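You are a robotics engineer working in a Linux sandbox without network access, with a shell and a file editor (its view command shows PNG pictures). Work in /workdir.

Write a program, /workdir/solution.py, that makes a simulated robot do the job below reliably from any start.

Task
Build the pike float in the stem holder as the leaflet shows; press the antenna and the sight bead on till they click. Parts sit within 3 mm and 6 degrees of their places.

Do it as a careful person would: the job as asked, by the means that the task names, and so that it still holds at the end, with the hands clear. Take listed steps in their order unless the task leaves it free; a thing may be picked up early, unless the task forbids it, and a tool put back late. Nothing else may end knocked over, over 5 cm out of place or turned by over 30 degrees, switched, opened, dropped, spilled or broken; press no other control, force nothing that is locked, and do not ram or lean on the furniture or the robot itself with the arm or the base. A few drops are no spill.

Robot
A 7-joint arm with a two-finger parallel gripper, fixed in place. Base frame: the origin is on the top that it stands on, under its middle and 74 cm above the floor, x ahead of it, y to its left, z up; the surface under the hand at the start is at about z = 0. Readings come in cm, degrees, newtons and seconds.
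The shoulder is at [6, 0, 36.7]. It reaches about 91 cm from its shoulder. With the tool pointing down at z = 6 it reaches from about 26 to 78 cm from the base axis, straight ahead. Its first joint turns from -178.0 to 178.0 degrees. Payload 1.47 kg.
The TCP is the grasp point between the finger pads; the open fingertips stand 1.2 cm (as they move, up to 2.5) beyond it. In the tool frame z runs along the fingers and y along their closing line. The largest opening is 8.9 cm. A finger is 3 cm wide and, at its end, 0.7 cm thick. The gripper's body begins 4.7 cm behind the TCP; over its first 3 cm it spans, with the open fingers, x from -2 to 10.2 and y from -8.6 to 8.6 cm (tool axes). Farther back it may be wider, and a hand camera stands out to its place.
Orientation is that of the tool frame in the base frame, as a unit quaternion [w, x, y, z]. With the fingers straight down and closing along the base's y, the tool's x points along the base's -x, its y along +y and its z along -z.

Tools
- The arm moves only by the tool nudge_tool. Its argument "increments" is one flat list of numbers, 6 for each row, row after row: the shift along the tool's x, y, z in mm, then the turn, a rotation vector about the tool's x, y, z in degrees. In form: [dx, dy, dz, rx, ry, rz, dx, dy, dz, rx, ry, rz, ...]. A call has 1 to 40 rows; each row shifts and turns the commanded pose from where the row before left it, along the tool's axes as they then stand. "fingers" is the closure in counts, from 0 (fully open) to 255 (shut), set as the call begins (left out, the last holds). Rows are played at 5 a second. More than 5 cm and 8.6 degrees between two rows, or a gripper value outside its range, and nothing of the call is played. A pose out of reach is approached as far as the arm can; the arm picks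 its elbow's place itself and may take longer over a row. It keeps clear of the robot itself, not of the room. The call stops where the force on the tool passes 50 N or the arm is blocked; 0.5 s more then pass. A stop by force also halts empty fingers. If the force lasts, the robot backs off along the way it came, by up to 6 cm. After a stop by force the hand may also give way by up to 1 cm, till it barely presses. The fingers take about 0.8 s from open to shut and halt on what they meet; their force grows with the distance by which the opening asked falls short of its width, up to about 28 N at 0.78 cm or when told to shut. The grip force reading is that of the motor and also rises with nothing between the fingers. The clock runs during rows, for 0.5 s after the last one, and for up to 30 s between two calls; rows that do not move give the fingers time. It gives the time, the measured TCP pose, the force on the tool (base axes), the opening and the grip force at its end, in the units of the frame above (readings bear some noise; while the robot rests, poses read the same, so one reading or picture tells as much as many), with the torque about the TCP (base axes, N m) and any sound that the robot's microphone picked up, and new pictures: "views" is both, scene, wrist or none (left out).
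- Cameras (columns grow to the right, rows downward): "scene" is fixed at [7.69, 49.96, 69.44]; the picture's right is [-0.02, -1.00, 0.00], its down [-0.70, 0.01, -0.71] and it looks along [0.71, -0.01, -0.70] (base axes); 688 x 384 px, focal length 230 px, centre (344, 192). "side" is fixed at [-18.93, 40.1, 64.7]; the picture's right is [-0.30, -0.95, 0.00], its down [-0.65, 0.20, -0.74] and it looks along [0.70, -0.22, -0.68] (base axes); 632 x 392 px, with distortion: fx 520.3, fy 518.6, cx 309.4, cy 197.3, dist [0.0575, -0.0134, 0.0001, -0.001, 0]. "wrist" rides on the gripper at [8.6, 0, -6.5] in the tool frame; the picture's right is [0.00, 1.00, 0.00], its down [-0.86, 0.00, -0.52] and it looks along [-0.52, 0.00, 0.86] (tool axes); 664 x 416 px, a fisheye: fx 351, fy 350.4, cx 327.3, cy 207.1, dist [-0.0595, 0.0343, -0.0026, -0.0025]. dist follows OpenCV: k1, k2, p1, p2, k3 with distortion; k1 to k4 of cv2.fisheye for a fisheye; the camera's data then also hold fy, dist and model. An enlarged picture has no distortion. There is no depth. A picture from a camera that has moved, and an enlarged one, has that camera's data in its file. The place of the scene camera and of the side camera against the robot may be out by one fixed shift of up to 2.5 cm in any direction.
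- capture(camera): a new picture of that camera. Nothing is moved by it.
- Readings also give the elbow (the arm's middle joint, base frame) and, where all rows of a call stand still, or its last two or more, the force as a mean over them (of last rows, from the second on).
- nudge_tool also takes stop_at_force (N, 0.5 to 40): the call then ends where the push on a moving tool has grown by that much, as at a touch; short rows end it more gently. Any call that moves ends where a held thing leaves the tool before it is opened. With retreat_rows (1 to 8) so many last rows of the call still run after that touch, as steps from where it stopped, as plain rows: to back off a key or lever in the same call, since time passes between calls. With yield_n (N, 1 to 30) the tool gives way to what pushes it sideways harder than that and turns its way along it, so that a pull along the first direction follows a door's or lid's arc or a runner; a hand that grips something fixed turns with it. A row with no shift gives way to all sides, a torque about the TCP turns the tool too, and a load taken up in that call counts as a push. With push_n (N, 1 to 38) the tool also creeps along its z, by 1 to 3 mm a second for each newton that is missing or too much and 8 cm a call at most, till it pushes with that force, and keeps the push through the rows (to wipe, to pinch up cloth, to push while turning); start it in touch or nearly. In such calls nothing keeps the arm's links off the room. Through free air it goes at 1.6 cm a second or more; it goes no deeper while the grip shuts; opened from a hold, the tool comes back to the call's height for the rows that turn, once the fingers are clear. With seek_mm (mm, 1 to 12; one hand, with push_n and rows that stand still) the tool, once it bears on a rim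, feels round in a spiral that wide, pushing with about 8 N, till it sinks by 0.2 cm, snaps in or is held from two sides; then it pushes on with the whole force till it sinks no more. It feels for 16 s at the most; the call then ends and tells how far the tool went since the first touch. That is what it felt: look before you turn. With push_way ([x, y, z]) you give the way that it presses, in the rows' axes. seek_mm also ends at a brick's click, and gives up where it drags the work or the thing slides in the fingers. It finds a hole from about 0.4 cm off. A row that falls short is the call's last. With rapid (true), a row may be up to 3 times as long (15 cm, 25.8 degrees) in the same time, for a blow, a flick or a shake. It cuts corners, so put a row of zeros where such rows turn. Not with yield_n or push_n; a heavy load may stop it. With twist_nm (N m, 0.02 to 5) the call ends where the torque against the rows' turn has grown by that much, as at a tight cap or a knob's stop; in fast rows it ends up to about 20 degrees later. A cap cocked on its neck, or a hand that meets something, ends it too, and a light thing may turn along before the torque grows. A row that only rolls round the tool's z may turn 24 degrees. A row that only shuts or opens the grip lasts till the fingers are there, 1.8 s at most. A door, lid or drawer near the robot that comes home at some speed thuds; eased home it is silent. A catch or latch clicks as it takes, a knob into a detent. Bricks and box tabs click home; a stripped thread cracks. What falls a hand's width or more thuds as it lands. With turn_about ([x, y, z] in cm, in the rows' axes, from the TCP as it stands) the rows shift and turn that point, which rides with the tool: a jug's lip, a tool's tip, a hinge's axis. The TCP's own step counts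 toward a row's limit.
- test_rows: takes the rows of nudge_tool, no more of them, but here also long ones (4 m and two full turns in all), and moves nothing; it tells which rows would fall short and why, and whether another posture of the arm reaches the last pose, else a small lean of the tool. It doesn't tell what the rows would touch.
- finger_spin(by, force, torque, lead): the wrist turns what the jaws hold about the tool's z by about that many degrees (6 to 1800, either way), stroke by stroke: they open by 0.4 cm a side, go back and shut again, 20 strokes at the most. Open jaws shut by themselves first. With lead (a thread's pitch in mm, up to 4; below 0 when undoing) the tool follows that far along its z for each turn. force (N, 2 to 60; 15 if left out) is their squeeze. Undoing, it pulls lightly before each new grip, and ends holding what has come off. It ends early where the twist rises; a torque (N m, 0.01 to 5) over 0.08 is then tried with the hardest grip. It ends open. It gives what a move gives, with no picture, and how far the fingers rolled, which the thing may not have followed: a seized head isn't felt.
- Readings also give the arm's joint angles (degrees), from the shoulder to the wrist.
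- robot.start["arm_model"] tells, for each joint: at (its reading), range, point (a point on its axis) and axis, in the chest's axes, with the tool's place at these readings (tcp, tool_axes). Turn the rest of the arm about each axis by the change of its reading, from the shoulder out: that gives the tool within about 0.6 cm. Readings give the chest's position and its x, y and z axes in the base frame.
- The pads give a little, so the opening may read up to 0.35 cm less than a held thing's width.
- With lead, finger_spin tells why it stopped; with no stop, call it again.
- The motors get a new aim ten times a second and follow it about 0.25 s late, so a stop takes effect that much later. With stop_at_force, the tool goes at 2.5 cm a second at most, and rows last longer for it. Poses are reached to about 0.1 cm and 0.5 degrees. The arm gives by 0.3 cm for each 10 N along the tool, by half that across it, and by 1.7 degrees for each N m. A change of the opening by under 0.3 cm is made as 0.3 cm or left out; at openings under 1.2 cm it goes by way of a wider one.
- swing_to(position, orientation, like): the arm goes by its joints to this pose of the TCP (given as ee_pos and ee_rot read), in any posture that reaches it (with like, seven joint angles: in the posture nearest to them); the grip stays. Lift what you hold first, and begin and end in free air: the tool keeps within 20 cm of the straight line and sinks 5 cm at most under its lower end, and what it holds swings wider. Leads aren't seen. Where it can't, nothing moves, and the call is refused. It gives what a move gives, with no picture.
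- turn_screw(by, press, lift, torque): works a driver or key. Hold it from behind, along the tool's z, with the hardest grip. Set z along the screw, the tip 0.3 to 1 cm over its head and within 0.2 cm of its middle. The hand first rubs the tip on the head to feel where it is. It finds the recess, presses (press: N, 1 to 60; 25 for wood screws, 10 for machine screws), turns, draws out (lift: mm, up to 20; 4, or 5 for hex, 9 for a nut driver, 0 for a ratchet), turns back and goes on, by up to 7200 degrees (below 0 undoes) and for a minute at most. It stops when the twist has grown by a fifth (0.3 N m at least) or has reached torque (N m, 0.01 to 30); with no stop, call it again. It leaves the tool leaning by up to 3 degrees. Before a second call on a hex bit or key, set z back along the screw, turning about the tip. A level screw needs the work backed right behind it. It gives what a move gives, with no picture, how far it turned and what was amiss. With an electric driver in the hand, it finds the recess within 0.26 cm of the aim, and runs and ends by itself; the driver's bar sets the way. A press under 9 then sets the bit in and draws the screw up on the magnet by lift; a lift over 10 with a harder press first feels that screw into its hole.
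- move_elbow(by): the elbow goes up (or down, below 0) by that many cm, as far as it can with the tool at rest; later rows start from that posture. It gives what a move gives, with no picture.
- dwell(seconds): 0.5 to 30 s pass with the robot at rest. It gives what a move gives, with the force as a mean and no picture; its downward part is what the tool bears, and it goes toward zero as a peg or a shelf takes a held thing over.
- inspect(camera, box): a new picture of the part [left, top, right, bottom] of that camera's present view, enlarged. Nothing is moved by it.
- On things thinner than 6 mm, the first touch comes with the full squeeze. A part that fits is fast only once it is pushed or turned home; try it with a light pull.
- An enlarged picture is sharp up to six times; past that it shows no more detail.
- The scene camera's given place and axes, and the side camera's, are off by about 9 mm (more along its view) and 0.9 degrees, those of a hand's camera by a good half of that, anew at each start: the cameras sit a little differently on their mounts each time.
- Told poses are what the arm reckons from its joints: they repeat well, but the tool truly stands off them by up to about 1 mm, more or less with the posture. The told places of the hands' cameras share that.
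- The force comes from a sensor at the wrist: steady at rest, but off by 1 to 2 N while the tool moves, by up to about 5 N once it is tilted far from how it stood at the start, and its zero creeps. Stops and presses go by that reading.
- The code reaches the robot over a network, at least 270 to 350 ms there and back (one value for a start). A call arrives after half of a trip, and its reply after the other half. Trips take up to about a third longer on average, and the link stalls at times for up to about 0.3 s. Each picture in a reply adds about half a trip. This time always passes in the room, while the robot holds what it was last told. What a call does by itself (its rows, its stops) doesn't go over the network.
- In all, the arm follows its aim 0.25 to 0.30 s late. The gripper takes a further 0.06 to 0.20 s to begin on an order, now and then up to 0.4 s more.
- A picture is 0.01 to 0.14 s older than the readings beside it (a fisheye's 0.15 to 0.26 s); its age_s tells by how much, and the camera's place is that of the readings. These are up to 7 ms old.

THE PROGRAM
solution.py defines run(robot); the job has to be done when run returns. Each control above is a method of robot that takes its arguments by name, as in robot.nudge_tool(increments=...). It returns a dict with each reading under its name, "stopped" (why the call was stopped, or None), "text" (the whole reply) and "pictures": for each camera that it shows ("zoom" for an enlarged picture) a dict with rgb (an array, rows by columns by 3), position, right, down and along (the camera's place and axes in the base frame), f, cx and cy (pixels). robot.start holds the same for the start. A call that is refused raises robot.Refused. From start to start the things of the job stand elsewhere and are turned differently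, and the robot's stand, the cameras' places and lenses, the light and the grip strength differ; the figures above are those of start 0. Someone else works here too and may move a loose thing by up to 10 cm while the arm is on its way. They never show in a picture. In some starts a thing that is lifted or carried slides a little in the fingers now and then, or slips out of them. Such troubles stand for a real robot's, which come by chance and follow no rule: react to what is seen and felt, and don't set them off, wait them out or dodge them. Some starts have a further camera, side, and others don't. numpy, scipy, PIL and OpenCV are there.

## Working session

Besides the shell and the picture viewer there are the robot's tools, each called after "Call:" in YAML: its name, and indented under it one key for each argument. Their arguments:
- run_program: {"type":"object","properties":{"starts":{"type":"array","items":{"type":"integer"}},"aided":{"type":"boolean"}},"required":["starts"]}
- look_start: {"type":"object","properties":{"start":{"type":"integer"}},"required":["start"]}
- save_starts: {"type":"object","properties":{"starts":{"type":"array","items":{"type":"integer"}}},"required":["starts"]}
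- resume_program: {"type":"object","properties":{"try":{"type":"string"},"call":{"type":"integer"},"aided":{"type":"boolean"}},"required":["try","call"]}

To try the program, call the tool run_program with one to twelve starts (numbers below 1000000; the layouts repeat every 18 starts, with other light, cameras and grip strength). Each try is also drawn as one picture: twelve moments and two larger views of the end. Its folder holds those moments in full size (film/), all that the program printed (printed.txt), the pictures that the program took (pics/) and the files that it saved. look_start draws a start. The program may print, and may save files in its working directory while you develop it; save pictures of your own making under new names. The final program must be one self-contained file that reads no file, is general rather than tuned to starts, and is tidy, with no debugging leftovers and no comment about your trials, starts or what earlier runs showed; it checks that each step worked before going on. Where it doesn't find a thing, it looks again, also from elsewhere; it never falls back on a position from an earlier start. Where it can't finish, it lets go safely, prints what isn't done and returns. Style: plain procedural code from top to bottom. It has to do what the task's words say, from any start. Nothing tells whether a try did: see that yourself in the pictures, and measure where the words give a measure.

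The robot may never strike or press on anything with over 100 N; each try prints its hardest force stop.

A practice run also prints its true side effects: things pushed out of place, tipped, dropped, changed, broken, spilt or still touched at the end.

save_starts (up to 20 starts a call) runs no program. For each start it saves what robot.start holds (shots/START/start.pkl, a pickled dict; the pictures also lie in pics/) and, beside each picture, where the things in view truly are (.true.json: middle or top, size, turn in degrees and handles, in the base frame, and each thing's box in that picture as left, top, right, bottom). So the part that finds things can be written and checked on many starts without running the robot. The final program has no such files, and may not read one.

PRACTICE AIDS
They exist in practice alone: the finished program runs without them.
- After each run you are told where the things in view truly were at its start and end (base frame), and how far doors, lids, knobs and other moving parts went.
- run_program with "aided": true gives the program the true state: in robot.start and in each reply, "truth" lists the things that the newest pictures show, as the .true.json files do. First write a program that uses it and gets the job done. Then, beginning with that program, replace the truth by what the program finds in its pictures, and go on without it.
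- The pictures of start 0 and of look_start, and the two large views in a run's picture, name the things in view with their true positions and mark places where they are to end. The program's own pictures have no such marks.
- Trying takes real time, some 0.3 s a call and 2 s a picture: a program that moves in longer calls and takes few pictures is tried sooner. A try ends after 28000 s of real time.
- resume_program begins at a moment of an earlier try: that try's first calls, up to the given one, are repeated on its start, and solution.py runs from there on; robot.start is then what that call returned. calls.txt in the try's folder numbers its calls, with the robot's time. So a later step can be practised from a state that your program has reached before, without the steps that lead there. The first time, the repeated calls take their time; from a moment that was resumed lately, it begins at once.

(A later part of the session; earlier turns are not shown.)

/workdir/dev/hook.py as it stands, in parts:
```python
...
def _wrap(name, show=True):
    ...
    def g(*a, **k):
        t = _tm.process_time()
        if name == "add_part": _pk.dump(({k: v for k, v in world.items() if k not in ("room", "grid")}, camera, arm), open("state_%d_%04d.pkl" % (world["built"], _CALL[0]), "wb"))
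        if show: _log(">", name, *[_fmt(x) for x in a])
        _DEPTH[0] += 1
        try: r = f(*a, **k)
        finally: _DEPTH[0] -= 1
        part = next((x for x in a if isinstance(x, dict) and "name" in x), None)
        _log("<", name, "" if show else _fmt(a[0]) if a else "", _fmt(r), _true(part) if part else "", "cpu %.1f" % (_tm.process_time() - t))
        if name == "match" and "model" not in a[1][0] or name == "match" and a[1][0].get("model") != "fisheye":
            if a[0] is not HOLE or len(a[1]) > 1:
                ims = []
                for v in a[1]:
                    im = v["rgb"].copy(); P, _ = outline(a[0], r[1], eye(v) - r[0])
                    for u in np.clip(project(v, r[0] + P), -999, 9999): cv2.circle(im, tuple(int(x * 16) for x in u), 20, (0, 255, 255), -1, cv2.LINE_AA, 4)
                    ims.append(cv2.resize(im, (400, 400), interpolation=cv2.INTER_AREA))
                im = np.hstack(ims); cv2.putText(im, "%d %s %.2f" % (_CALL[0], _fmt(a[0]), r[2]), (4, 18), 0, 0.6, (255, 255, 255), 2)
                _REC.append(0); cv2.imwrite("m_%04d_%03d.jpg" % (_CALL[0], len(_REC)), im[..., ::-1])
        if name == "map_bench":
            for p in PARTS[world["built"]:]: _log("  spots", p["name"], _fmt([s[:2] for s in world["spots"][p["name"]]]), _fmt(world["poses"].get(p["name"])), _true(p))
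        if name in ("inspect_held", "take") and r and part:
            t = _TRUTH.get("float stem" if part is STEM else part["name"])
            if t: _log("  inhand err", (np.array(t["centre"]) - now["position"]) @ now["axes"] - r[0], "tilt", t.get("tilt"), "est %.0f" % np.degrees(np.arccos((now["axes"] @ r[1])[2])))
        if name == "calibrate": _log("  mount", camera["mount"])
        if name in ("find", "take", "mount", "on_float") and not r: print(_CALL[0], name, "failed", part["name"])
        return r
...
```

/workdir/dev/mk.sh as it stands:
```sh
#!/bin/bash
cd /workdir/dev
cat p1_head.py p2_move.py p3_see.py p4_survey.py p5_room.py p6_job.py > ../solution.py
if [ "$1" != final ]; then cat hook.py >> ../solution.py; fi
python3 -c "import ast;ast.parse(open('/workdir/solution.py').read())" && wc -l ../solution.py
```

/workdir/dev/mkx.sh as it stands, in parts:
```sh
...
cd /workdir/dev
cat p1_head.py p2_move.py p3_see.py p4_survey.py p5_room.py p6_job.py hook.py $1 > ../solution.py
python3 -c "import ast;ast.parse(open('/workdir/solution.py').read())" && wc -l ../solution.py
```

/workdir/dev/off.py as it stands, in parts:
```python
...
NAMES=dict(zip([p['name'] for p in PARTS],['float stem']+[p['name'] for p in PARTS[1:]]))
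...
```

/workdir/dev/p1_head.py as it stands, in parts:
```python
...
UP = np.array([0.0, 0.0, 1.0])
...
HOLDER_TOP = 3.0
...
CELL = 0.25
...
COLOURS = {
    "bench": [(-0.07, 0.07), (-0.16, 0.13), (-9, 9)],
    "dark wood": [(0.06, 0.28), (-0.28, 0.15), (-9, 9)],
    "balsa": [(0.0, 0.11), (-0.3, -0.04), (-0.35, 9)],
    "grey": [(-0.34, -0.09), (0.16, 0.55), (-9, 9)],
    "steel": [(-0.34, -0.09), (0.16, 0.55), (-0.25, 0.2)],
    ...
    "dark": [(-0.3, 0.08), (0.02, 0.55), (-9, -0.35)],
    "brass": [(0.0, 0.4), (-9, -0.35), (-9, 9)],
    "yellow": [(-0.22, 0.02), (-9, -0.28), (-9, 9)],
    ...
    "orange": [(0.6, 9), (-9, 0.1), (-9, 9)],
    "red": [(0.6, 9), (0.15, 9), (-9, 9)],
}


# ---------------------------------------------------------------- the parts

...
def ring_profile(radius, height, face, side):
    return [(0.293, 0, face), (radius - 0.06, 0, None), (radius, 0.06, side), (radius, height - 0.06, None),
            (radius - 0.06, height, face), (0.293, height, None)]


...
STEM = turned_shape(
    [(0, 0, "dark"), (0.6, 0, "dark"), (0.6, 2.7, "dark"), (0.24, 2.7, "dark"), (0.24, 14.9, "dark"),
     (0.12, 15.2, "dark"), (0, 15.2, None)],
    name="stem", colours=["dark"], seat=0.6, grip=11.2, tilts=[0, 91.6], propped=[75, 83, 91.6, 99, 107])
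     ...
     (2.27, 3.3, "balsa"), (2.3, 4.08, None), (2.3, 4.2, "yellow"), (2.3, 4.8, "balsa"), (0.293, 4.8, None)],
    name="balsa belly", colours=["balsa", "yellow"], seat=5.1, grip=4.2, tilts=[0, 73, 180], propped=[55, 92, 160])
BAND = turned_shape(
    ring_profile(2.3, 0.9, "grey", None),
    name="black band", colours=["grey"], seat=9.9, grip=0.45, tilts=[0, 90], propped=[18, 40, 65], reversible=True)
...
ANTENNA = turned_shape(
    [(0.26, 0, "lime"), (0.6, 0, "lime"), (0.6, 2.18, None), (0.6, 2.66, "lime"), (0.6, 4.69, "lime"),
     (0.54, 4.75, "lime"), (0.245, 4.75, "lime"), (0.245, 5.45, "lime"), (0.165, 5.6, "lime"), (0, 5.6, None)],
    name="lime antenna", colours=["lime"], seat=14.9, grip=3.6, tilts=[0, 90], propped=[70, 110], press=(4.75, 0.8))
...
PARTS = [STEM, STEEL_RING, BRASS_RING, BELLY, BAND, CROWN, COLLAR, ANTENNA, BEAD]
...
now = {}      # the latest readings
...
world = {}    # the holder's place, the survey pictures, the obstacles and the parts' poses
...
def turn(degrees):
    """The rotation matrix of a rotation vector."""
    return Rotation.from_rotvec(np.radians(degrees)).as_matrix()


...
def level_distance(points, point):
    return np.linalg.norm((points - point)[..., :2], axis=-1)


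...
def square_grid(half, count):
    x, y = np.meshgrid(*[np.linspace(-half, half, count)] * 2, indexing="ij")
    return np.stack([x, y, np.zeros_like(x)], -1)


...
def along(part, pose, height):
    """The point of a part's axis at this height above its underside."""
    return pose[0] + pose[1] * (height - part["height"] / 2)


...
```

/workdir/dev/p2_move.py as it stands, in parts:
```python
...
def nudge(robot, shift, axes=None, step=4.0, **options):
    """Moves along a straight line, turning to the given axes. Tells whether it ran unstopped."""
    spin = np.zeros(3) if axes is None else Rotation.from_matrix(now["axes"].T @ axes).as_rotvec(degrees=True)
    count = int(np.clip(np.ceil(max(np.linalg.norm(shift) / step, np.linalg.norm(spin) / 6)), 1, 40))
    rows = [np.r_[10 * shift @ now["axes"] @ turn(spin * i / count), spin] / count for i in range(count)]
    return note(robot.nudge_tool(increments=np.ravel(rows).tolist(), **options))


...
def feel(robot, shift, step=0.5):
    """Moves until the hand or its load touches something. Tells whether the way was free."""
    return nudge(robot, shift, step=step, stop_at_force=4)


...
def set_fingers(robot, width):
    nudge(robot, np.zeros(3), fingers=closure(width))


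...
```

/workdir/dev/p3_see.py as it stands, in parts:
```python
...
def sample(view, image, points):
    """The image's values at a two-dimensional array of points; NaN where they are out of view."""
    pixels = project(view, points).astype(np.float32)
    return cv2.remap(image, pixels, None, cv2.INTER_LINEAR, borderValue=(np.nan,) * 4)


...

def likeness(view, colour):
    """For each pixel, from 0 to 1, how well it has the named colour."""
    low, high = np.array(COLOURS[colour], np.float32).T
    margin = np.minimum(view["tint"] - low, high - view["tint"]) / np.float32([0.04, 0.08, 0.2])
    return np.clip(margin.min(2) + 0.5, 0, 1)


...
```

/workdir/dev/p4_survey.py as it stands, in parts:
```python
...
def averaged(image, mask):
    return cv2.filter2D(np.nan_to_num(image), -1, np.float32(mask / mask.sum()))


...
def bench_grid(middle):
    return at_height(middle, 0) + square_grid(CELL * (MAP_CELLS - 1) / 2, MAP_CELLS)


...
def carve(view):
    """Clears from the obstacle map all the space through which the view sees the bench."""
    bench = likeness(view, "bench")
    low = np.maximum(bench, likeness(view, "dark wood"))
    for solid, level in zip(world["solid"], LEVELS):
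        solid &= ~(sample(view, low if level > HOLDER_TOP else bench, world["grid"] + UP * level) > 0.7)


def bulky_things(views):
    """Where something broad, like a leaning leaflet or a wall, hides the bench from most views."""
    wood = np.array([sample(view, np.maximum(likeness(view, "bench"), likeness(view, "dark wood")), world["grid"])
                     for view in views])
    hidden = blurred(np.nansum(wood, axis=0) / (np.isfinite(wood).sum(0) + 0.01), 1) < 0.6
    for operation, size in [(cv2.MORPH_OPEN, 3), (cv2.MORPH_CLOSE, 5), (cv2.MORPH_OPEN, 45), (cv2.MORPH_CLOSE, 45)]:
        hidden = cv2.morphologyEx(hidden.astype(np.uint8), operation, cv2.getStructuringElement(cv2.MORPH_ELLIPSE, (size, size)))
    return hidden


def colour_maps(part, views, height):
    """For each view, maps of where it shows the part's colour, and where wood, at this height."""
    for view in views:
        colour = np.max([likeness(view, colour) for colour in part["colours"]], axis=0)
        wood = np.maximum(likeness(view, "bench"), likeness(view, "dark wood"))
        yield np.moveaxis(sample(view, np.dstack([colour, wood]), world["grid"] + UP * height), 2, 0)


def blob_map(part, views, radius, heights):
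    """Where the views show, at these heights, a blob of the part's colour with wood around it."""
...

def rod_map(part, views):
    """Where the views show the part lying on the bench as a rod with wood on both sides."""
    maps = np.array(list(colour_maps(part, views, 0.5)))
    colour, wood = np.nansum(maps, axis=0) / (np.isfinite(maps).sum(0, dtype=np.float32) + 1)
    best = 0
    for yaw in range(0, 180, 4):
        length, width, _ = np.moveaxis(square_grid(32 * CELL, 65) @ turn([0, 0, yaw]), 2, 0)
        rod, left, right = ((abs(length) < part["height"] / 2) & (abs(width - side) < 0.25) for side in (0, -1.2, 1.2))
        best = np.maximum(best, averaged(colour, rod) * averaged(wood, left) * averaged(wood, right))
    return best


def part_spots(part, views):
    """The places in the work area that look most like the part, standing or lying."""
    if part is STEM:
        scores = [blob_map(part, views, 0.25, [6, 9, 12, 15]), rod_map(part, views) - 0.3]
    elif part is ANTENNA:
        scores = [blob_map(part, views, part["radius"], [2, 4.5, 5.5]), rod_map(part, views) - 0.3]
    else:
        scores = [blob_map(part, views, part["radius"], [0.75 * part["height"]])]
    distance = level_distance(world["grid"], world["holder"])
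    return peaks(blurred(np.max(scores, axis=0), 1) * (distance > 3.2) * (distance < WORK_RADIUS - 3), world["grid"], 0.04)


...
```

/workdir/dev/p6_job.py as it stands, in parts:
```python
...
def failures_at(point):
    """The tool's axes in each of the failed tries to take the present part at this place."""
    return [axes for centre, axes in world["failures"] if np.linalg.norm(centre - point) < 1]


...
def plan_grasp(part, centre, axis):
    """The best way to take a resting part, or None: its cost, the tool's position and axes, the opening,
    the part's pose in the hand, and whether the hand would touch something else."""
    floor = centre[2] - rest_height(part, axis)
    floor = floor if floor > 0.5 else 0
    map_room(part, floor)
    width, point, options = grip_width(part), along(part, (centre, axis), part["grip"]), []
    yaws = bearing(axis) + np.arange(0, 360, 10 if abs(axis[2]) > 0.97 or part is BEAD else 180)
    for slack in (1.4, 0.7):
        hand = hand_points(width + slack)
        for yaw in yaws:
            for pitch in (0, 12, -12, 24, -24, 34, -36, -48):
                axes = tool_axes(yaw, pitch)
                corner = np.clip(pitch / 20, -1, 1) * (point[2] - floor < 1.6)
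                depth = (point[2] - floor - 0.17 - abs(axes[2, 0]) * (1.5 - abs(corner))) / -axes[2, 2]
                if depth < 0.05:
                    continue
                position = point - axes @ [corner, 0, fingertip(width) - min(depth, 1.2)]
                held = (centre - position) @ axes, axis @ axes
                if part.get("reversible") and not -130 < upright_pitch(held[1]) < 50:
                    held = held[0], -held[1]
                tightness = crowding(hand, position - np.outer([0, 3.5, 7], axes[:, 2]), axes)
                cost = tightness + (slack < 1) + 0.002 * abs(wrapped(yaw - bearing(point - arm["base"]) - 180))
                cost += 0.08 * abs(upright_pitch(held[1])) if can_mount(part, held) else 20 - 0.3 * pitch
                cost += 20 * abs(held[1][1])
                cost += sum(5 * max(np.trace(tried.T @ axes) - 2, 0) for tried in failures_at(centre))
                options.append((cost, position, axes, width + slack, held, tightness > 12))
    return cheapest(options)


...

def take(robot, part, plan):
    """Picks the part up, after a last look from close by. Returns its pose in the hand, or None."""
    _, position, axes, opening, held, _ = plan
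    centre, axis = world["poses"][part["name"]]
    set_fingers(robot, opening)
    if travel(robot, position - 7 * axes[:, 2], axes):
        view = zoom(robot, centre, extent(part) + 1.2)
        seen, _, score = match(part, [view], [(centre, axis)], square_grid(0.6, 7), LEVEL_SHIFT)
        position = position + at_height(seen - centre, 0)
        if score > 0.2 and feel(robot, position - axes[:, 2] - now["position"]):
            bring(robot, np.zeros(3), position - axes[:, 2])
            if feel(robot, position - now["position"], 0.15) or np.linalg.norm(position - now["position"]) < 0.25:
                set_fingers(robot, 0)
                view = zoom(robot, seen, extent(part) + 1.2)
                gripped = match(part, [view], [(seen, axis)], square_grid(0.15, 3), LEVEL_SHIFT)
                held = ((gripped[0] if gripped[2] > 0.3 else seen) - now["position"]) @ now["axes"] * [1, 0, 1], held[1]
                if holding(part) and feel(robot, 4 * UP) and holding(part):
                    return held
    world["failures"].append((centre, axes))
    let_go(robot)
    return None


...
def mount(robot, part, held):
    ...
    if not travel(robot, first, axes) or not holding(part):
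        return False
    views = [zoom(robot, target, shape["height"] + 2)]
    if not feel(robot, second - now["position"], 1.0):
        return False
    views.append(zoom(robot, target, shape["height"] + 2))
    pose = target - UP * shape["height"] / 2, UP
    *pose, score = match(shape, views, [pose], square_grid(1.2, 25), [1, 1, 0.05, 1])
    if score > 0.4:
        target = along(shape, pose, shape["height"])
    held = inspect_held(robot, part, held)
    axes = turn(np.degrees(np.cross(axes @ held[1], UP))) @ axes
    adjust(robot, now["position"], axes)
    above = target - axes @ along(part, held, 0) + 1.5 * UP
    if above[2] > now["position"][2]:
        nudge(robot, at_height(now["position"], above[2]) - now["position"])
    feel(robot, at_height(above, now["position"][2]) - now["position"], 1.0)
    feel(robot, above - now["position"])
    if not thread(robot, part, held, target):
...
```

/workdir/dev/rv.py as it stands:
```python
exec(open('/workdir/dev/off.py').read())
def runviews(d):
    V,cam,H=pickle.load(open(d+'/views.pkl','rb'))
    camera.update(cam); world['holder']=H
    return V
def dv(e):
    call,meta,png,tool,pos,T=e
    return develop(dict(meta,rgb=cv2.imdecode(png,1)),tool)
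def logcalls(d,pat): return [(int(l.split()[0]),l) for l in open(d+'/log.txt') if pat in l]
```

```bash
cd /workdir/dev; python3 - <<'E'
import re
def sub(f,a,b,n=1):
    s=open(f).read(); assert s.count(a)==n,(f,a,s.count(a)); open(f,'w').write(s.replace(a,b))
sub('p1_head.py','''    "brass": [''','''    "black": [(-0.34, 0.1), (-0.2, 0.55), (-9, -0.6)],
    "brass": [''')
s=open('p1_head.py').read()
s=s.replace('colours=["balsa", "yellow"]','colour="balsa or yellow"')
s=re.sub(r'colours=\[("[a-z ]+")\]',r'colour=\1',s)
s=s.replace('ring_profile(2.3, 0.9, "grey", None)','ring_profile(2.3, 0.9, "grey or black", "dark or black")').replace('name="black band", colour="grey"','name="black band", colour="grey or black"')
open('p1_head.py','w').write(s)
sub('p3_see.py','''def likeness(view, colour):
    """For each pixel, from 0 to 1, how well it has the named colour."""
    low, high = np.array(COLOURS[colour], np.float32).T
    margin = np.minimum(view["tint"] - low, high - view["tint"]) / np.float32([0.04, 0.08, 0.2])
    return np.clip(margin.min(2) + 0.5, 0, 1)
''','''def likeness(view, colours):
    """For each pixel, from 0 to 1, how well it has the named colour, or one of several joined by "or"."""
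    margins = []
    for colour in colours.split(" or "):
        low, high = np.array(COLOURS[colour], np.float32).T
        margins.append(np.min(np.minimum(view["tint"] - low, high - view["tint"]) / COLOUR_SOFTNESS, axis=2))
    return np.clip(np.max(margins, axis=0) + 0.5, 0, 1)
''')
sub('p1_head.py','''    "red": [(0.6, 9), (0.15, 9), (-9, 9)],
}
''','''    "red": [(0.6, 9), (0.15, 9), (-9, 9)],
}
COLOUR_SOFTNESS = np.float32([0.04, 0.08, 0.2])
WOOD = "bench or dark wood"
''')
sub('p4_survey.py','''    bench = likeness(view, "bench")
    low = np.maximum(bench, likeness(view, "dark wood"))
''','''    bench, wood = likeness(view, "bench"), likeness(view, WOOD)
''')
sub('p4_survey.py','low if level > HOLDER_TOP','wood if level > HOLDER_TOP')
sub('p4_survey.py','''    wood = np.array([sample(view, np.maximum(likeness(view, "bench"), likeness(view, "dark wood")), world["grid"])
                     for view in views])
''','''    wood = np.array([sample(view, likeness(view, WOOD), world["grid"]) for view in views])
''')
sub('p4_survey.py','''        colour = np.max([likeness(view, colour) for colour in part["colours"]], axis=0)
        wood = np.maximum(likeness(view, "bench"), likeness(view, "dark wood"))
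        yield np.moveaxis(sample(view, np.dstack([colour, wood]), world["grid"] + UP * height), 2, 0)
''','''        cues = np.dstack([likeness(view, part["colour"]), likeness(view, WOOD)])
        yield np.moveaxis(sample(view, cues, world["grid"] + UP * height), 2, 0)
''')
E
cat > t44.py <<'E'
# rank of the true spot for parts in each recorded survey
import os; os.environ['OMP_NUM_THREADS']='1'
exec(open('rv.py').read())
import sys,multiprocessing as mp
cv2.setNumThreads(1)
def job(d):
    V=runviews(d); out=[]
    if world['holder'] is None: return d
    world['grid']=bench_grid(world['holder'])
    calls=[c for c,l in logcalls(d,'< map_bench')][:int(sys.argv[3])]
    for call in calls:
        es=[e for e in V if e[0]<=call and e[1].get('model')=='fisheye' and abs(e[4][2]-31)<1.2][-8:]
        vs=[dv(e) for e in es]; T=es[-1][5]
        for part in PARTS:
            if not any(o in part['name'] for o in sys.argv[2].split(',')): continue
            t=T.get(NAMES[part['name']])
            if not t or level_distance(np.array(t['centre']),world['holder'])<1: continue
            sp=part_spots(part,vs); dd=level_distance(sp,np.array(t['centre']))
            ok=np.flatnonzero(dd<(4.4 if part is STEM and t['tilt']>20 else 3.2 if part['radius']>2 else 1.6))
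            out.append('%s%s:%s'%(part['name'].split()[-1][:4],'' if t['tilt']==0 else '(%d)'%t['tilt'],'%d/%.1f'%(ok[0],dd[ok[0]]) if len(ok) else 'X'))
    return d[14:]+' '+' '.join(out)
ds=sum([sorted(glob.glob('/workdir/runs/%s*'%a)) for a in sys.argv[1].split(',')],[])
with mp.Pool(2) as p:
    for r in p.imap(job,[d for d in ds if '019_start5' not in d]): print(r,flush=True)
E
time python3 t44.py 019,022 band 30; python3 t41.py 019,022 band | awk '$7<6 || $(NF-6)>0.45' | cut -c1-120 | head -40
```

```text
019_start1 band:0/0.2 band:0/0.2
019_start13 band:0/0.3 band:0/0.3
019_start2 band:0/0.1
019_start3 band:0/0.3 band:0/0.1 band:0/0.1
019_start4 band:0/0.3
022_start0 band:0/0.2 band:0/0.2 band:0/0.2 band:0/0.2 band:0/0.2 band:0/0.2 band:0/0.2 band:0/0.2 band(90):0/0.9 band(90):0/1.1 band(90):0/1.2 band(90):0/0.6 band(90):0/0.7 band(90):0/1.4 band(90):0/1.2 band(90):0/1.2 band(90):0/1.2 band(90):0/0.9 band(90):0/0.7 band(90):0/0.8
022_start5 band:0/0.4 band:0/0.4 band:0/0.4 band:0/0.4 band:0/0.4 band:0/0.1 band:0/0.4 band:0/0.1
022_start6 band:0/0.2 band:0/0.4 band:0/0.4 band:0/0.2 band:0/0.5 band:0/0.2 band:0/0.5 band:0/0.4 band:0/0.4 band:0/0.2 band:0/0.5 band:0/0.2 band:0/0.5 band:0/0.5
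022_start7 band:0/0.3 band:0/0.3 band:0/0.3 band:0/0.1 band:0/0.3 band:0/0.3 band:0/0.3 band:0/0.2
019_start1  279 black band       spot off  2.4 | old err  0.2 s 0.99 | new err  0.2 s 0.99 tilt   0 true   0 cpu 1
019_start13  263 black band       spot off  3.0 | old err  0.1 s 0.97 | new err  0.1 s 0.96 tilt   0 true   0 cpu 1
019_start2  231 black band       spot off  2.7 | old err  0.1 s 0.91 | new err  0.1 s 0.91 tilt   0 true   0 cpu 1
019_start3  393 black band       spot off  2.0 | old err  0.2 s 0.93 | new err  0.1 s 0.93 tilt   0 true   0 cpu 1
019_start4  294 black band       spot off  2.3 | old err  0.2 s 0.92 | new err  0.2 s 0.93 tilt   0 true   0 cpu 1
022_start0 1429 black band       spot off  2.1 | old err  0.1 s 0.92 | new err  0.1 s 0.92 tilt   0 true   0 cpu 1
022_start0 1457 black band       spot off  1.8 | old err  1.0 s 0.06 | new err  0.1 s 0.86 tilt  90 true  90 cpu 1
022_start0 1497 black band       spot off  2.9 | old err  2.1 s 0.06 | new err  0.1 s 0.80 tilt  90 true  90 cpu 1
022_start0 1555 black band       spot off  3.7 | old err  1.2 s 0.07 | new err  0.3 s 0.23 tilt  78 true  90 cpu 1
022_start0 1625 black band       spot off  3.2 | old err  1.1 s 0.04 | new err  0.1 s 0.82 tilt  89 true  90 cpu 1
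022_start0 1697 black band       spot off  3.1 | old err  0.9 s 0.06 | new err  0.1 s 0.82 tilt  90 true  90 cpu 1
022_start0 1743 black band       spot off  3.4 | old err  0.9 s 0.07 | new err  0.1 s 0.87 tilt  90 true  90 cpu 1
022_start0 1815 black band       spot off  3.7 | old err  1.1 s 0.07 | new err  0.1 s 0.85 tilt  90 true  90 cpu 1
022_start0 1895 black band       spot off  3.7 | old err  1.0 s 0.07 | new err  0.1 s 0.81 tilt  90 true  90 cpu 1
022_start0 1947 black band       spot off  3.7 | old err  0.7 s 0.06 | new err  0.1 s 0.80 tilt  90 true  90 cpu 1
022_start0 2011 black band       spot off  3.7 | old err  1.4 s 0.06 | new err  0.1 s 0.84 tilt  90 true  90 cpu 1
022_start0 2072 black band       spot off  3.1 | old err  1.4 s 0.06 | new err  0.1 s 0.81 tilt  90 true  90 cpu 1
022_start0 2138 black band       spot off  3.1 | old err  1.3 s 0.07 | new err  0.1 s 0.84 tilt  90 true  90 cpu 1
022_start0 2210 black band       spot off  3.3 | old err  1.0 s 0.06 | new err  0.1 s 0.83 tilt  90 true  90 cpu 1


022_start7  452 black band       spot off  2.0 | old err  0.1 s 0.92 | new err  0.1 s 0.91 tilt   0 true   0 cpu 1
022_start7  496 black band       spot off  2.1 | old err  0.1 s 0.92 | new err  0.1 s 0.92 tilt   0 true   0 cpu 1
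real	0m32.692s
user	0m55.083s
sys	0m1.366s
```

```bash
cd /workdir/dev; python3 t44.py 022,019 stem,antenna 30; python3 - <<'E'
def sub(f,a,b,n=1):
    s=open(f).read(); assert s.count(a)==n,(f,a,s.count(a)); open(f,'w').write(s.replace(a,b))
sub('p4_survey.py','''def rod_map(part, views):
    """Where the views show the part lying on the bench as a rod with wood on both sides."""
    maps = np.array(list(colour_maps(part, views, 0.5)))
    colour, wood = np.nansum(maps, axis=0) / (np.isfinite(maps).sum(0, dtype=np.float32) + 1)
    best = 0
    for yaw in range(0, 180, 4):
        length, width, _ = np.moveaxis(square_grid(32 * CELL, 65) @ turn([0, 0, yaw]), 2, 0)
        rod, left, right = ((abs(length) < part["height"] / 2) & (abs(width - side) < 0.25) for side in (0, -1.2, 1.2))
        best = np.maximum(best, averaged(colour, rod) * averaged(wood, left) * averaged(wood, right))
    return best
''','''def rod_map(part, views, height):
    """Where the views show the part lying at this height as a rod with wood on both sides."""
    maps = np.array(list(colour_maps(part, views, height)))
    colour, wood = np.nansum(maps, axis=0) / (np.isfinite(maps).sum(0, dtype=np.float32) + 1)
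    best = 0
    for yaw in range(0, 180, 4):
        length, width, _ = np.moveaxis(square_grid(32 * CELL, 65) @ turn([0, 0, yaw]), 2, 0)
        rod, left, right = ((abs(length) < part["height"] / 2) & (abs(width - side) < 0.25) for side in (0, -1.2, 1.2))
        best = np.maximum(best, averaged(colour, rod) * averaged(wood, left) * averaged(wood, right))
    return best
''')
sub('p4_survey.py','''    if part is STEM:
        scores = [blob_map(part, views, 0.25, [6, 9, 12, 15]), rod_map(part, views) - 0.3]
    elif part is ANTENNA:
        scores = [blob_map(part, views, part["radius"], [2, 4.5, 5.5]), rod_map(part, views) - 0.3]
''','''    if part is STEM:
        scores = [blob_map(part, views, 0.25, [6, 9, 12, 15])]
        scores += [rod_map(part, views, height) - 0.2 for height in (0.5, 1.4, 2.3)]
    elif part is ANTENNA:
        scores = [blob_map(part, views, part["radius"], [2, 4.5, 5.5])]
        scores += [rod_map(part, views, height) - 0.3 for height in (0.6, 1.6)]
''')
E
echo; python3 t44.py 022,019 stem,antenna 30
```

```text
022_start0 stem:0/0.1 ante:0/0.2 stem(92):1/1.1 ante:0/0.2 stem(92):0/0.5 ante:0/0.2 stem(92):0/0.3 ante:0/0.2 stem(92):0/0.3 ante:0/0.2 stem(92):1/0.6 ante:0/0.2 stem(96):5/2.6 ante:0/0.2 ante:0/0.2 ante:0/0.2 ante:0/0.2 ante:0/0.2 ante:0/0.2 ante:0/0.2 ante:0/0.2 ante:0/0.2 ante:0/0.2 ante:0/0.2 ante:0/0.2 ante:0/0.2 ante:0/0.2
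022_start5 stem:0/0.3 ante:0/0.2 stem(92):0/0.3 ante:0/0.2 stem(92):0/0.3 ante:0/0.2 stem(92):0/0.5 ante:0/0.2 stem(92):0/0.3 ante:0/0.2 stem(92):0/0.5 ante:0/0.2 stem(92):0/0.5 ante:0/0.2 stem(92):0/0.5 ante:0/0.2
022_start6 stem:0/0.6 ante:0/0.1 stem:0/0.3 ante:0/0.1 stem(106):5/0.9 ante:0/0.1 stem(106):4/2.1 ante:0/0.1 stem(106):4/1.0 ante:0/0.1 stem(106):2/4.0 ante:0/0.1 stem(106):3/0.9 ante:0/0.1 stem(106):2/4.3 ante:0/0.1 stem(106):4/1.1 ante:0/0.1 stem(106):1/3.2 ante:0/0.1 stem(106):4/1.1 ante:0/0.1 stem(106):X ante:0/0.1 stem(106):4/1.1 ante:0/0.1 stem(106):1/3.5 ante:0/0.1
022_start7 stem:0/0.2 ante:0/0.3 stem:0/0.4 ante:0/0.0 ante:0/0.0 ante:0/0.0 ante:0/0.0 ante:0/0.0 ante:0/0.0 ante:0/0.0 ante:0/0.0 ante:0/0.0 ante:0/0.0 ante:0/0.0 ante:0/0.0 ante:0/0.0 ante:0/0.0 ante:0/0.0 ante:0/0.0 ante:0/0.0 ante:0/0.0 ante:0/0.0 ante(90):0/0.7
019_start1 stem:0/0.2 ante:0/0.2 ante:0/0.2
019_start13 stem:0/0.3 ante:0/0.1 ante:0/0.1
019_start2 stem:0/0.4 ante:0/0.3 ante:0/0.1 ante:0/0.1 ante(90):0/1.1
019_start3 stem:0/0.6 ante:0/0.1 ante:0/0.1 ante:0/0.1 ante:0/0.1
019_start4 stem:0/0.2 ante:0/0.1 ante:0/0.1 ante:0/0.1 ante:0/0.1 ante:0/0.1 ante:0/0.1

022_start0 stem:0/0.1 ante:0/0.2 stem(92):0/1.1 ante:0/0.2 stem(92):0/0.5 ante:0/0.2 stem(92):0/0.3 ante:0/0.2 stem(92):0/0.8 ante:0/0.2 stem(92):0/0.4 ante:0/0.2 stem(96):0/0.2 ante:0/0.2 ante:0/0.2 ante:0/0.2 ante:0/0.2 ante:0/0.2 ante:0/0.2 ante:0/0.2 ante:0/0.2 ante:0/0.2 ante:0/0.2 ante:0/0.2 ante:0/0.2 ante:0/0.2 ante:0/0.2
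022_start5 stem:0/0.3 ante:0/0.2 stem(92):0/0.1 ante:0/0.2 stem(92):0/0.2 ante:0/0.2 stem(92):0/0.3 ante:0/0.2 stem(92):0/0.3 ante:0/0.2 stem(92):0/0.5 ante:0/0.2 stem(92):0/0.5 ante:0/0.2 stem(92):0/0.5 ante:0/0.2
022_start6 stem:0/0.6 ante:0/0.1 stem:0/0.3 ante:0/0.1 stem(106):5/0.9 ante:0/0.1 stem(106):4/2.1 ante:0/0.1 stem(106):4/1.0 ante:0/0.1 stem(106):2/4.0 ante:0/0.1 stem(106):3/0.9 ante:0/0.1 stem(106):2/4.3 ante:0/0.1 stem(106):4/1.1 ante:0/0.1 stem(106):1/3.2 ante:0/0.1 stem(106):4/1.1 ante:0/0.1 stem(106):X ante:0/0.1 stem(106):4/1.1 ante:0/0.1 stem(106):1/3.5 ante:0/0.1
022_start7 stem:0/0.2 ante:0/0.3 stem:0/0.4 ante:0/0.0 ante:0/0.0 ante:0/0.0 ante:0/0.0 ante:0/0.0 ante:0/0.0 ante:0/0.0 ante:0/0.0 ante:0/0.0 ante:0/0.0 ante:0/0.0 ante:0/0.0 ante:0/0.0 ante:0/0.0 ante:0/0.0 ante:0/0.0 ante:0/0.0 ante:0/0.0 ante:0/0.0 ante(90):0/0.7
019_start1 stem:0/0.2 ante:0/0.2 ante:0/0.2
019_start13 stem:0/0.3 ante:0/0.1 ante:0/0.1
019_start2 stem:0/0.4 ante:0/0.3 ante:0/0.1 ante:0/0.1 ante(90):0/1.1
019_start3 stem:0/0.6 ante:0/0.1 ante:0/0.1 ante:0/0.1 ante:0/0.1
019_start4 stem:0/0.2 ante:0/0.1 ante:0/0.1 ante:0/0.1 ante:0/0.1 ante:0/0.1 ante:0/0.1
```

```bash
cd /workdir; for r in 013_start14 019_start2 022_start7; do echo $r; grep -E "inhand err" runs/$r/log.txt | sed 's/   */ /g; s/inhand err//' | awk '{$2=""; printf "%s |", $0} END {print ""}'; done
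```

```text
013_start14

019_start2
76  [ 0.02 -0.04 -0.04] tilt 0 est 0 |83  [-0.01 -0. -0.07] tilt 0 est 0 |122  [-0.02 0.01 -0. ] tilt 0 est 0 |129  [-0.01 0.03 0.06] tilt 0 est 0 |161  [-0. 0.05 0. ] tilt 0 est 0 |168  [ 0.02 0.09 -0.02] tilt 0 est 0 |203  [0.04 0. 0. ] tilt 0 est 0 |210  [ 0.01 0.03 -0.01] tilt 1 est 0 |240  [-0.02 0.02 0.05] tilt 0 est 0 |247  [ 0.02 0.02 -0.02] tilt 0 est 0 |317  [-0.07 -0. 0.02] tilt 0 est 0 |324  [-0.09 -0.02 0.02] tilt 0 est 0 |358  [ 0.11 -0.01 0.03] tilt 0 est 0 |399  [ 0.01 0.04 -0. ] tilt 180 est 0 |406  [ 0.07 0.09 -0.08] tilt 180 est 0 |445  [-0.04 0.04 0.07] tilt 0 est 0 |487  [-0.08 0.02 0. ] tilt 90 est 90 |514  [ 0.08 0.03 -0.1 ] tilt 90 est 91 |521  [ 0.04 0.13 -0.15] tilt 1 est 1 |580  [-0.06 0.03 0.14] tilt 0 est 0 |622  [-0. 0.02 0.27] tilt 142 est 0 |629  [0.05 0.01 0.29] tilt 142 est 0 |774  [-0.03 0.05 -0.03] tilt 0 est 0 |781  [ 0.03 0.02 -0.09] tilt 0 est 0 |
022_start7
53  [ 0.01 0.01 -0.08] tilt 0 est 0 |97  [ 0.03 0. -0.05] tilt 0 est 0 |104  [-0.05 0.04 -0.06] tilt 0 est 0 |134  [ 0.1 -0.02 0.04] tilt 0 est 0 |178  [ 0.02 -0.03 -0.02] tilt 0 est 0 |249  [-0.05 0.03 -0.07] tilt 0 est 0 |256  [ 0.03 0.07 -0.04] tilt 0 est 0 |292  [-0.08 0.02 -0. ] tilt 0 est 0 |335  [ 0.02 0.04 -0.04] tilt 0 est 0 |342  [0.03 0.03 0.02] tilt 1 est 0 |373  [-0.02 0.01 0. ] tilt 0 est 0 |417  [ 0.01 -0.02 -0.07] tilt 73 est 73 |425  [-0.02 -0. -0.05] tilt 0 est 0 |466  [-0.03 0.02 -0.07] tilt 0 est 0 |510  [-0.01 -0.01 0.03] tilt 0 est 0 |517  [-0.03 0.06 -0.04] tilt 0 est 0 |551  [ 0.05 0.07 -0.05] tilt 0 est 0 |595  [-0.44 0.01 1.01] tilt 180 est 102 |603  [-0.41 0. 1.02] tilt 78 est 0 |675  [0.02 0. 0. ] tilt 180 est 180 |981  [-0.12 -0.04 0.12] tilt 0 est 0 |989  [-0.07 0.03 0.09] tilt 0 est 0 |1058  [-0.1 0. 0.1] tilt 0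 est 0 |1098  [ 0.06 -0.02 0.02] tilt 90 est 91 |1106  [-0.01 -0. -0.18] tilt 179 est 0 |1142  [-0.06 -0.02 0.03] tilt 0 est 0 |1186  [ 0.04 -0.02 -0.12] tilt 90 est 89 |1194  [-0.2 0.04 -0.08] tilt 1 est 1 |1258  [-0.05 0.08 -0.04] tilt 0 est 0 |1302  [-0.04 0. -0.01] tilt 107 est 107 |1337  [0.04 0.06 0.03] tilt 145 est 147 |1372  [-0.17 -0.04 0.11] tilt 157 est 157 |1403  [-0.17 -0.02 0.12] tilt 128 est 130 |1433  [-0.12 0.03 0.05] tilt 142 est 144 |1464  [-0.02 -0.04 0.04] tilt 145 est 148 |1523  [-0.16 -0.08 0.17] tilt 107 est 0 |1530  [-0.11 -0.07 0.12] tilt 108 est 0 |1685  [ 0.03 -0.02 -0.05] tilt 107 est 109 |1693  [-0.01 -0.05 -0.18] tilt 2 est 0 |
```

```bash
cd /workdir/dev; python3 - <<'E'
def sub(f,a,b,n=1):
    s=open(f).read(); assert s.count(a)==n,(f,a,s.count(a)); open(f,'w').write(s.replace(a,b))
sub('p6_job.py','''    if score > 0.4:
        target = along(shape, pose, shape["height"])
''','''    seen = along(shape, pose, shape["height"])
    if score > 0.4 and level_distance(seen, target) < 0.45:
        target = seen
''')
sub('p6_job.py','''                cost += sum(5 * max(np.trace(tried.T @ axes) - 2, 0) for tried in failures_at(centre))
''','''                for tried in failures_at(centre):
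                    cost += 3 * max(np.trace(tried.T @ axes) - 2, 0) + 6 * (tried[:, 1] @ axes[:, 1]) ** 8
''')
sub('p6_job.py','''            if feel(robot, position - now["position"], 0.15) or np.linalg.norm(position - now["position"]) < 0.25:
                set_fingers(robot, 0)
''','''            if lower_round(robot, part, position):
                set_fingers(robot, 0)
''')
sub('p6_job.py','''def take(robot, part, plan):''','''def lower_round(robot, part, position):
    """Lowers the open fingers round the part. Tells whether they are deep enough to grip it.

    If they land on something low beside a tall part, they are lifted just clear of that.
    """
    if feel(robot, position - now["position"], 0.15):
        return True
    short = np.linalg.norm(position - now["position"])
    return short < 0.25 or short < 0.9 and part["height"] > 2.5 and nudge(robot, 0.25 * UP)


def take(robot, part, plan):''')
E
./mk.sh
```

```text
1311 ../solution.py
```

Call:
run_program:
  starts: [0,5,6,8,11,15]
  aided: true

```text
start 0: the program ran to its end; ended at 1053 s after 530 calls; force stops 0; side effects: none; picture: runs/023_start0/film.png
truly, at the start (base frame, cm): float stem middle [24.7, 26.3, 8.6], turned -13.0 degrees; small steel ring middle [49.0, 38.9, 0.5], turned 101.0 degrees; large brass ring middle [55.2, 45.3, 0.5], turned 129.0 degrees; balsa belly middle [26.8, 15.5, 2.4], turned 158.0 degrees; black band middle [49.5, 25.9, 0.5], turned -154.0 degrees; orange crown middle [38.4, 10.9, 1.5], turned 111.0 degrees; white collar middle [35.6, 20.1, 0.5], turned 165.0 degrees; lime antenna middle [28.3, 41.9, 3.8], turned -13.0 degrees; red sight bead middle [40.9, 18.5, 1.0], turned 40.0 degrees; peg board middle [26.6, 34.3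, 1.7], turned -13.0 degrees; steel spacer middle [14.5, 23.2, 0.5], turned 0.0 degrees; thumb nut middle [14.8, 30.7, 0.8], turned 0.0 degrees; steel spacer middle [9.0, 23.2, 0.5], turned 0.0 degrees; thumb nut middle [8.5, 30.7, 0.8], turned 0.0 degrees
truly, at the end (base frame, cm): float stem middle [36.5, 26.7, 8.2], turned -34.0 degrees; small steel ring middle [36.5, 26.7, 3.7], turned 111.0 degrees; large brass ring middle [36.5, 26.7, 4.6], turned -101.0 degrees; balsa belly middle [36.6, 26.7, 7.5], turned 156.0 degrees; black band middle [36.6, 26.6, 10.3], turned -143.0 degrees; orange crown middle [36.6, 26.6, 12.3], turned 133.0 degrees; white collar middle [36.6, 26.7, 14.3], turned -51.0 degrees; lime antenna middle [36.5, 26.7, 17.7], turned -120.0 degrees; red sight bead middle [36.5, 26.7, 20.7], turned 110.0 degrees; peg board middle [26.6, 34.3, 1.7], turned -13.0 degrees; pike float leaflet middle [36.5, 58.1, 13.3], turned 0.0 degrees; thumb nut middle [14.8, 30.7, 0.8], turned 0.0 degrees; steel spacer middle [14.5, 23.2, 0.5], turned 0.0 degrees
139 take failed large brass ring
built 9 calls 530 clock 1051.3 cpu 86

start 5: the program ran to its end; ended at 1145 s after 557 calls; force stops 0; side effects: none; picture: runs/023_start5/film.png
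truly, at the start (base frame, cm): float stem middle [26.4, -36.5, 8.6], turned -77.0 degrees; small steel ring middle [29.8, -72.5, 0.5], turned -105.0 degrees; large brass ring middle [18.1, -35.9, 0.5], turned -117.0 degrees; balsa belly middle [16.8, -47.8, 2.4], turned -53.0 degrees; black band middle [38.1, -63.8, 0.5], turned 150.0 degrees; orange crown middle [40.6, -45.3, 1.5], turned -97.0 degrees; white collar middle [18.2, -20.1, 0.5], turned -85.0 degrees; lime antenna middle [42.0, -32.9, 3.8], turned -77.0 degrees; red sight bead middle [23.9, -55.4, 1.0], turned -37.0 degrees; sinker mould leaflet middle [58.1, -4.0, 13.3], turned -90.0 degrees; mould top middle [38.7, -4.0, 0.8], turned -90.0 degrees; thumb nut middle [30.7, -18.5, 0.8], turned -90.0 degrees; thumb nut middle [30.7, -24.8, 0.8], turned -90.0 degrees; steel spacer middle [23.2, -19.0, 0.5], turned -90.0 degrees; steel spacer middle [23.2, -24.5, 0.5], turned -90.0 degrees; peg board middle [34.5, -34.6, 1.7], turned -77.0 degrees
truly, at the end (base frame, cm): float stem middle [26.7, -46.5, 8.2], turned -80.0 degrees; small steel ring middle [26.7, -46.5, 3.7], turned -169.0 degrees; large brass ring middle [26.7, -46.5, 4.6], turned -97.0 degrees; balsa belly middle [26.7, -46.5, 7.5], turned -44.0 degrees; black band middle [26.7, -46.5, 10.3], turned 95.0 degrees; orange crown middle [26.7, -46.5, 12.3], turned 37.0 degrees; white collar middle [26.7, -46.5, 14.3], turned -47.0 degrees; lime antenna middle [26.7, -46.5, 17.7], turned 41.0 degrees; red sight bead middle [26.7, -46.5, 20.7], turned -29.0 degrees; peg board middle [34.5, -34.6, 1.7], turned -77.0 degrees; steel spacer middle [23.2, -24.5, 0.5], turned -90.0 degrees; thumb nut middle [30.7, -24.8, 0.8], turned -90.0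 degrees; pike float leaflet middle [58.1, -46.5, 13.3], turned -90.0 degrees; steel spacer middle [23.2, -19.0, 0.5], turned -90.0 degrees
271 mount failed black band
built 9 calls 557 clock 1143.8 cpu 129

start 6: the program ran to its end; ended at 908 s after 462 calls; force stops 0; side effects: none; picture: runs/023_start6/film.png
truly, at the start (base frame, cm): float stem middle [35.7, 20.6, 8.6], turned 0.0 degrees; small steel ring middle [60.1, 36.9, 0.5], turned -176.0 degrees; large brass ring middle [52.9, 37.5, 0.5], turned -179.0 degrees; balsa belly middle [52.3, 30.5, 2.4], turned -25.0 degrees; black band middle [76.8, 25.1, 0.5], turned 56.0 degrees; orange crown middle [57.4, 13.9, 1.5], turned -61.0 degrees; white collar middle [58.1, 21.1, 0.5], turned 138.0 degrees; lime antenna middle [35.8, 36.6, 3.8], turned 0.0 degrees; red sight bead middle [42.1, 7.6, 1.0], turned 113.0 degrees; blue-lidded stock jar middle [65.7, -40.0, 37.1], turned 180.0 degrees; blue jar lid middle [65.7, -40.0, 44.7], turned 180.0 degrees
truly, at the end (base frame, cm): float stem middle [46.5, 21.7, 8.2], turned -10.0 degrees; small steel ring middle [46.5, 21.7, 3.7], turned -80.0 degrees; large brass ring middle [46.5, 21.6, 4.6], turned -84.0 degrees; balsa belly middle [46.5, 21.7, 7.5], turned -35.0 degrees; black band middle [46.5, 21.7, 10.3], turned 3.0 degrees; orange crown middle [46.5, 21.7, 12.3], turned -47.0 degrees; white collar middle [46.5, 21.7, 14.3], turned 153.0 degrees; lime antenna middle [46.5, 21.7, 17.7], turned 75.0 degrees; red sight bead middle [46.5, 21.7, 20.7], turned 134.0 degrees; peg board middle [35.7, 28.9, 1.7], turned 0.0 degrees; steel spacer middle [24.5, 18.2, 0.5], turned 0.0 degrees; thumb nut middle [24.8, 25.7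, 0.8], turned 0.0 degrees; steel spacer middle [19.0, 18.2, 0.5], turned 0.0 degrees; thumb nut middle [18.5, 25.7, 0.8], turned 0.0 degrees; pike float leaflet middle [48.9, 52.4, 13.3], turned 1.0 degrees
built 9 calls 462 clock 907.0 cpu 65

start 8: the program ran to its end; ended at 922 s after 455 calls; force stops 0; side effects: none; picture: runs/023_start8/film.png
truly, at the start (base frame, cm): float stem middle [22.9, 24.0, 8.6], turned -4.0 degrees; small steel ring middle [32.8, 36.2, 0.5], turned 132.0 degrees; large brass ring middle [43.3, 18.7, 0.5], turned -99.0 degrees; balsa belly middle [57.7, 19.7, 2.4], turned 68.0 degrees; black band middle [53.0, 29.4, 0.5], turned -70.0 degrees; orange crown middle [41.9, 40.5, 1.5], turned 130.0 degrees; white collar middle [45.7, 14.5, 0.5], turned -121.0 degrees; lime antenna middle [24.1, 39.9, 3.8], turned -4.0 degrees; red sight bead middle [28.0, 16.3, 1.0], turned 171.0 degrees; thumb nut middle [14.8, 30.7, 0.8], turned 0.0 degrees; peg board middle [23.5, 32.2, 1.7], turned -4.0 degrees; thumb nut middle [8.5, 30.7, 0.8], turned 0.0 degrees; pike float leaflet middle [37.6, 58.2, 13.3], turned 1.0 degrees; steel spacer middle [14.5, 23.2, 0.5], turned 0.0 degrees; steel spacer middle [9.0, 23.2, 0.5], turned 0.0 degrees; sinker mould leaflet middle [-6.0, 58.1, 13.3], turned 0.0 degrees
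truly, at the end (base frame, cm): float stem middle [36.5, 26.7, 8.2], turned -15.0 degrees; small steel ring middle [36.5, 26.7, 3.7], turned 86.0 degrees; large brass ring middle [36.5, 26.7, 4.6], turned -78.0 degrees; balsa belly middle [36.5, 26.7, 7.5], turned 90.0 degrees; black band middle [36.5, 26.7, 10.3], turned -61.0 degrees; orange crown middle [36.5, 26.7, 12.3], turned 139.0 degrees; white collar middle [36.5, 26.7, 14.3], turned -95.0 degrees; lime antenna middle [36.5, 26.7, 17.7], turned 23.0 degrees; red sight bead middle [36.5, 26.7, 20.7], turned -162.0 degrees; pike float leaflet middle [37.6, 58.2, 13.3], turned 1.0 degrees; peg board middle [23.5, 32.2, 1.7], turned -4.0 degrees; thumb nut middle [14.8, 30.7, 0.8], turned 0.0 degrees; steel spacer middle [14.5, 23.2, 0.5], turned 0.0 degrees; thumb nut middle [8.5, 30.7, 0.8], turned 0.0 degrees
built 9 calls 455 clock 921.3 cpu 66

start 11: the program ran to its end; ended at 951 s after 460 calls; force stops 0; side effects: none; picture: runs/023_start11/film.png
truly, at the start (base frame, cm): float stem middle [28.1, 21.1, 8.6], turned 0.0 degrees; small steel ring middle [39.8, 40.2, 0.5], turned 79.0 degrees; large brass ring middle [56.1, 31.1, 0.5], turned -34.0 degrees; balsa belly middle [48.9, 13.1, 2.4], turned -8.0 degrees; black band middle [30.8, 12.4, 0.5], turned -53.0 degrees; orange crown middle [51.2, 22.1, 1.5], turned 94.0 degrees; white collar middle [22.7, 46.1, 0.5], turned -58.0 degrees; lime antenna middle [28.0, 37.1, 3.8], turned 0.0 degrees; red sight bead middle [65.9, 26.8, 1.0], turned 133.0 degrees; stock red and navy float middle [62.3, -32.6, 30.2], turned 158.0 degrees; blue-lidded stock jar middle [60.7, -35.0, 37.1], turned 180.0 degrees
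truly, at the end (base frame, cm): float stem middle [41.5, 26.7, 8.2], turned -3.0 degrees; small steel ring middle [41.5, 26.6, 3.7], turned -134.0 degrees; large brass ring middle [41.5, 26.7, 4.6], turned -35.0 degrees; balsa belly middle [41.5, 26.7, 7.5], turned 7.0 degrees; black band middle [41.5, 26.7, 10.3], turned -44.0 degrees; orange crown middle [41.5, 26.7, 12.3], turned 140.0 degrees; white collar middle [41.5, 26.7, 14.3], turned 4.0 degrees; lime antenna middle [41.5, 26.7, 17.7], turned -44.0 degrees; red sight bead middle [41.5, 26.7, 20.7], turned 148.0 degrees; peg board middle [28.1, 29.3, 1.7], turned 0.0 degrees; steel spacer middle [19.5, 23.2, 0.5], turned 0.0 degrees; thumb nut middle [19.8, 30.7, 0.8], turned 0.0 degrees; steel spacer middle [14.0, 23.2, 0.5], turned 0.0 degrees; thumb nut middle [13.5, 30.7, 0.8], turned 0.0 degrees; pike float leaflet middle [50.3, 56.3, 13.3], turned -5.0 degrees
built 9 calls 460 clock 950.2 cpu 63

start 15: the program ran to its end; ended at 1070 s after 524 calls; force stops 0; side effects: none; picture: runs/023_start15/film.png
truly, at the start (base frame, cm): float stem middle [22.8, 20.0, 8.6], turned -3.0 degrees; small steel ring middle [27.2, 11.9, 0.5], turned 127.0 degrees; large brass ring middle [44.7, 25.0, 0.5], turned -141.0 degrees; balsa belly middle [20.6, 45.9, 2.4], turned -27.0 degrees; black band middle [57.1, 21.8, 0.5], turned 2.0 degrees; orange crown middle [40.2, 34.7, 1.5], turned -27.0 degrees; white collar middle [36.1, 17.1, 0.5], turned 157.0 degrees; lime antenna middle [23.5, 36.0, 3.8], turned -3.0 degrees; red sight bead middle [60.9, 35.6, 1.0], turned 25.0 degrees; stock red and navy float middle [57.3, -32.6, 30.2], turned 158.0 degrees; blue-lidded stock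 jar middle [55.7, -35.0, 37.1], turned 180.0 degrees
truly, at the end (base frame, cm): float stem middle [36.5, 26.7, 8.2], turned -10.0 degrees; small steel ring middle [36.5, 26.6, 3.7], turned 163.0 degrees; large brass ring middle [36.5, 26.7, 4.6], turned 101.0 degrees; balsa belly middle [36.6, 26.7, 7.5], turned 179.0 degrees; black band middle [36.5, 26.7, 10.3], turned 56.0 degrees; orange crown middle [36.5, 26.7, 12.3], turned -29.0 degrees; white collar middle [36.5, 26.7, 14.3], turned -109.0 degrees; lime antenna middle [36.5, 26.7, 17.7], turned -26.0 degrees; red sight bead middle [36.5, 26.7, 20.7], turned 33.0 degrees; peg board middle [23.2, 28.2, 1.7], turned -3.0 degrees; steel spacer middle [14.5, 23.2, 0.5], turned 0.0 degrees; thumb nut middle [14.8, 30.7, 0.8], turned 0.0 degrees; steel spacer middle [9.0, 23.2, 0.5], turned 0.0 degrees; thumb nut middle [8.5, 30.7, 0.8], turned 0.0 degrees; pike float leaflet middle [47.6, 53.9, 13.3], turned -1.0 degrees
247 mount failed black band
built 9 calls 524 clock 1068.4 cpu 79
```

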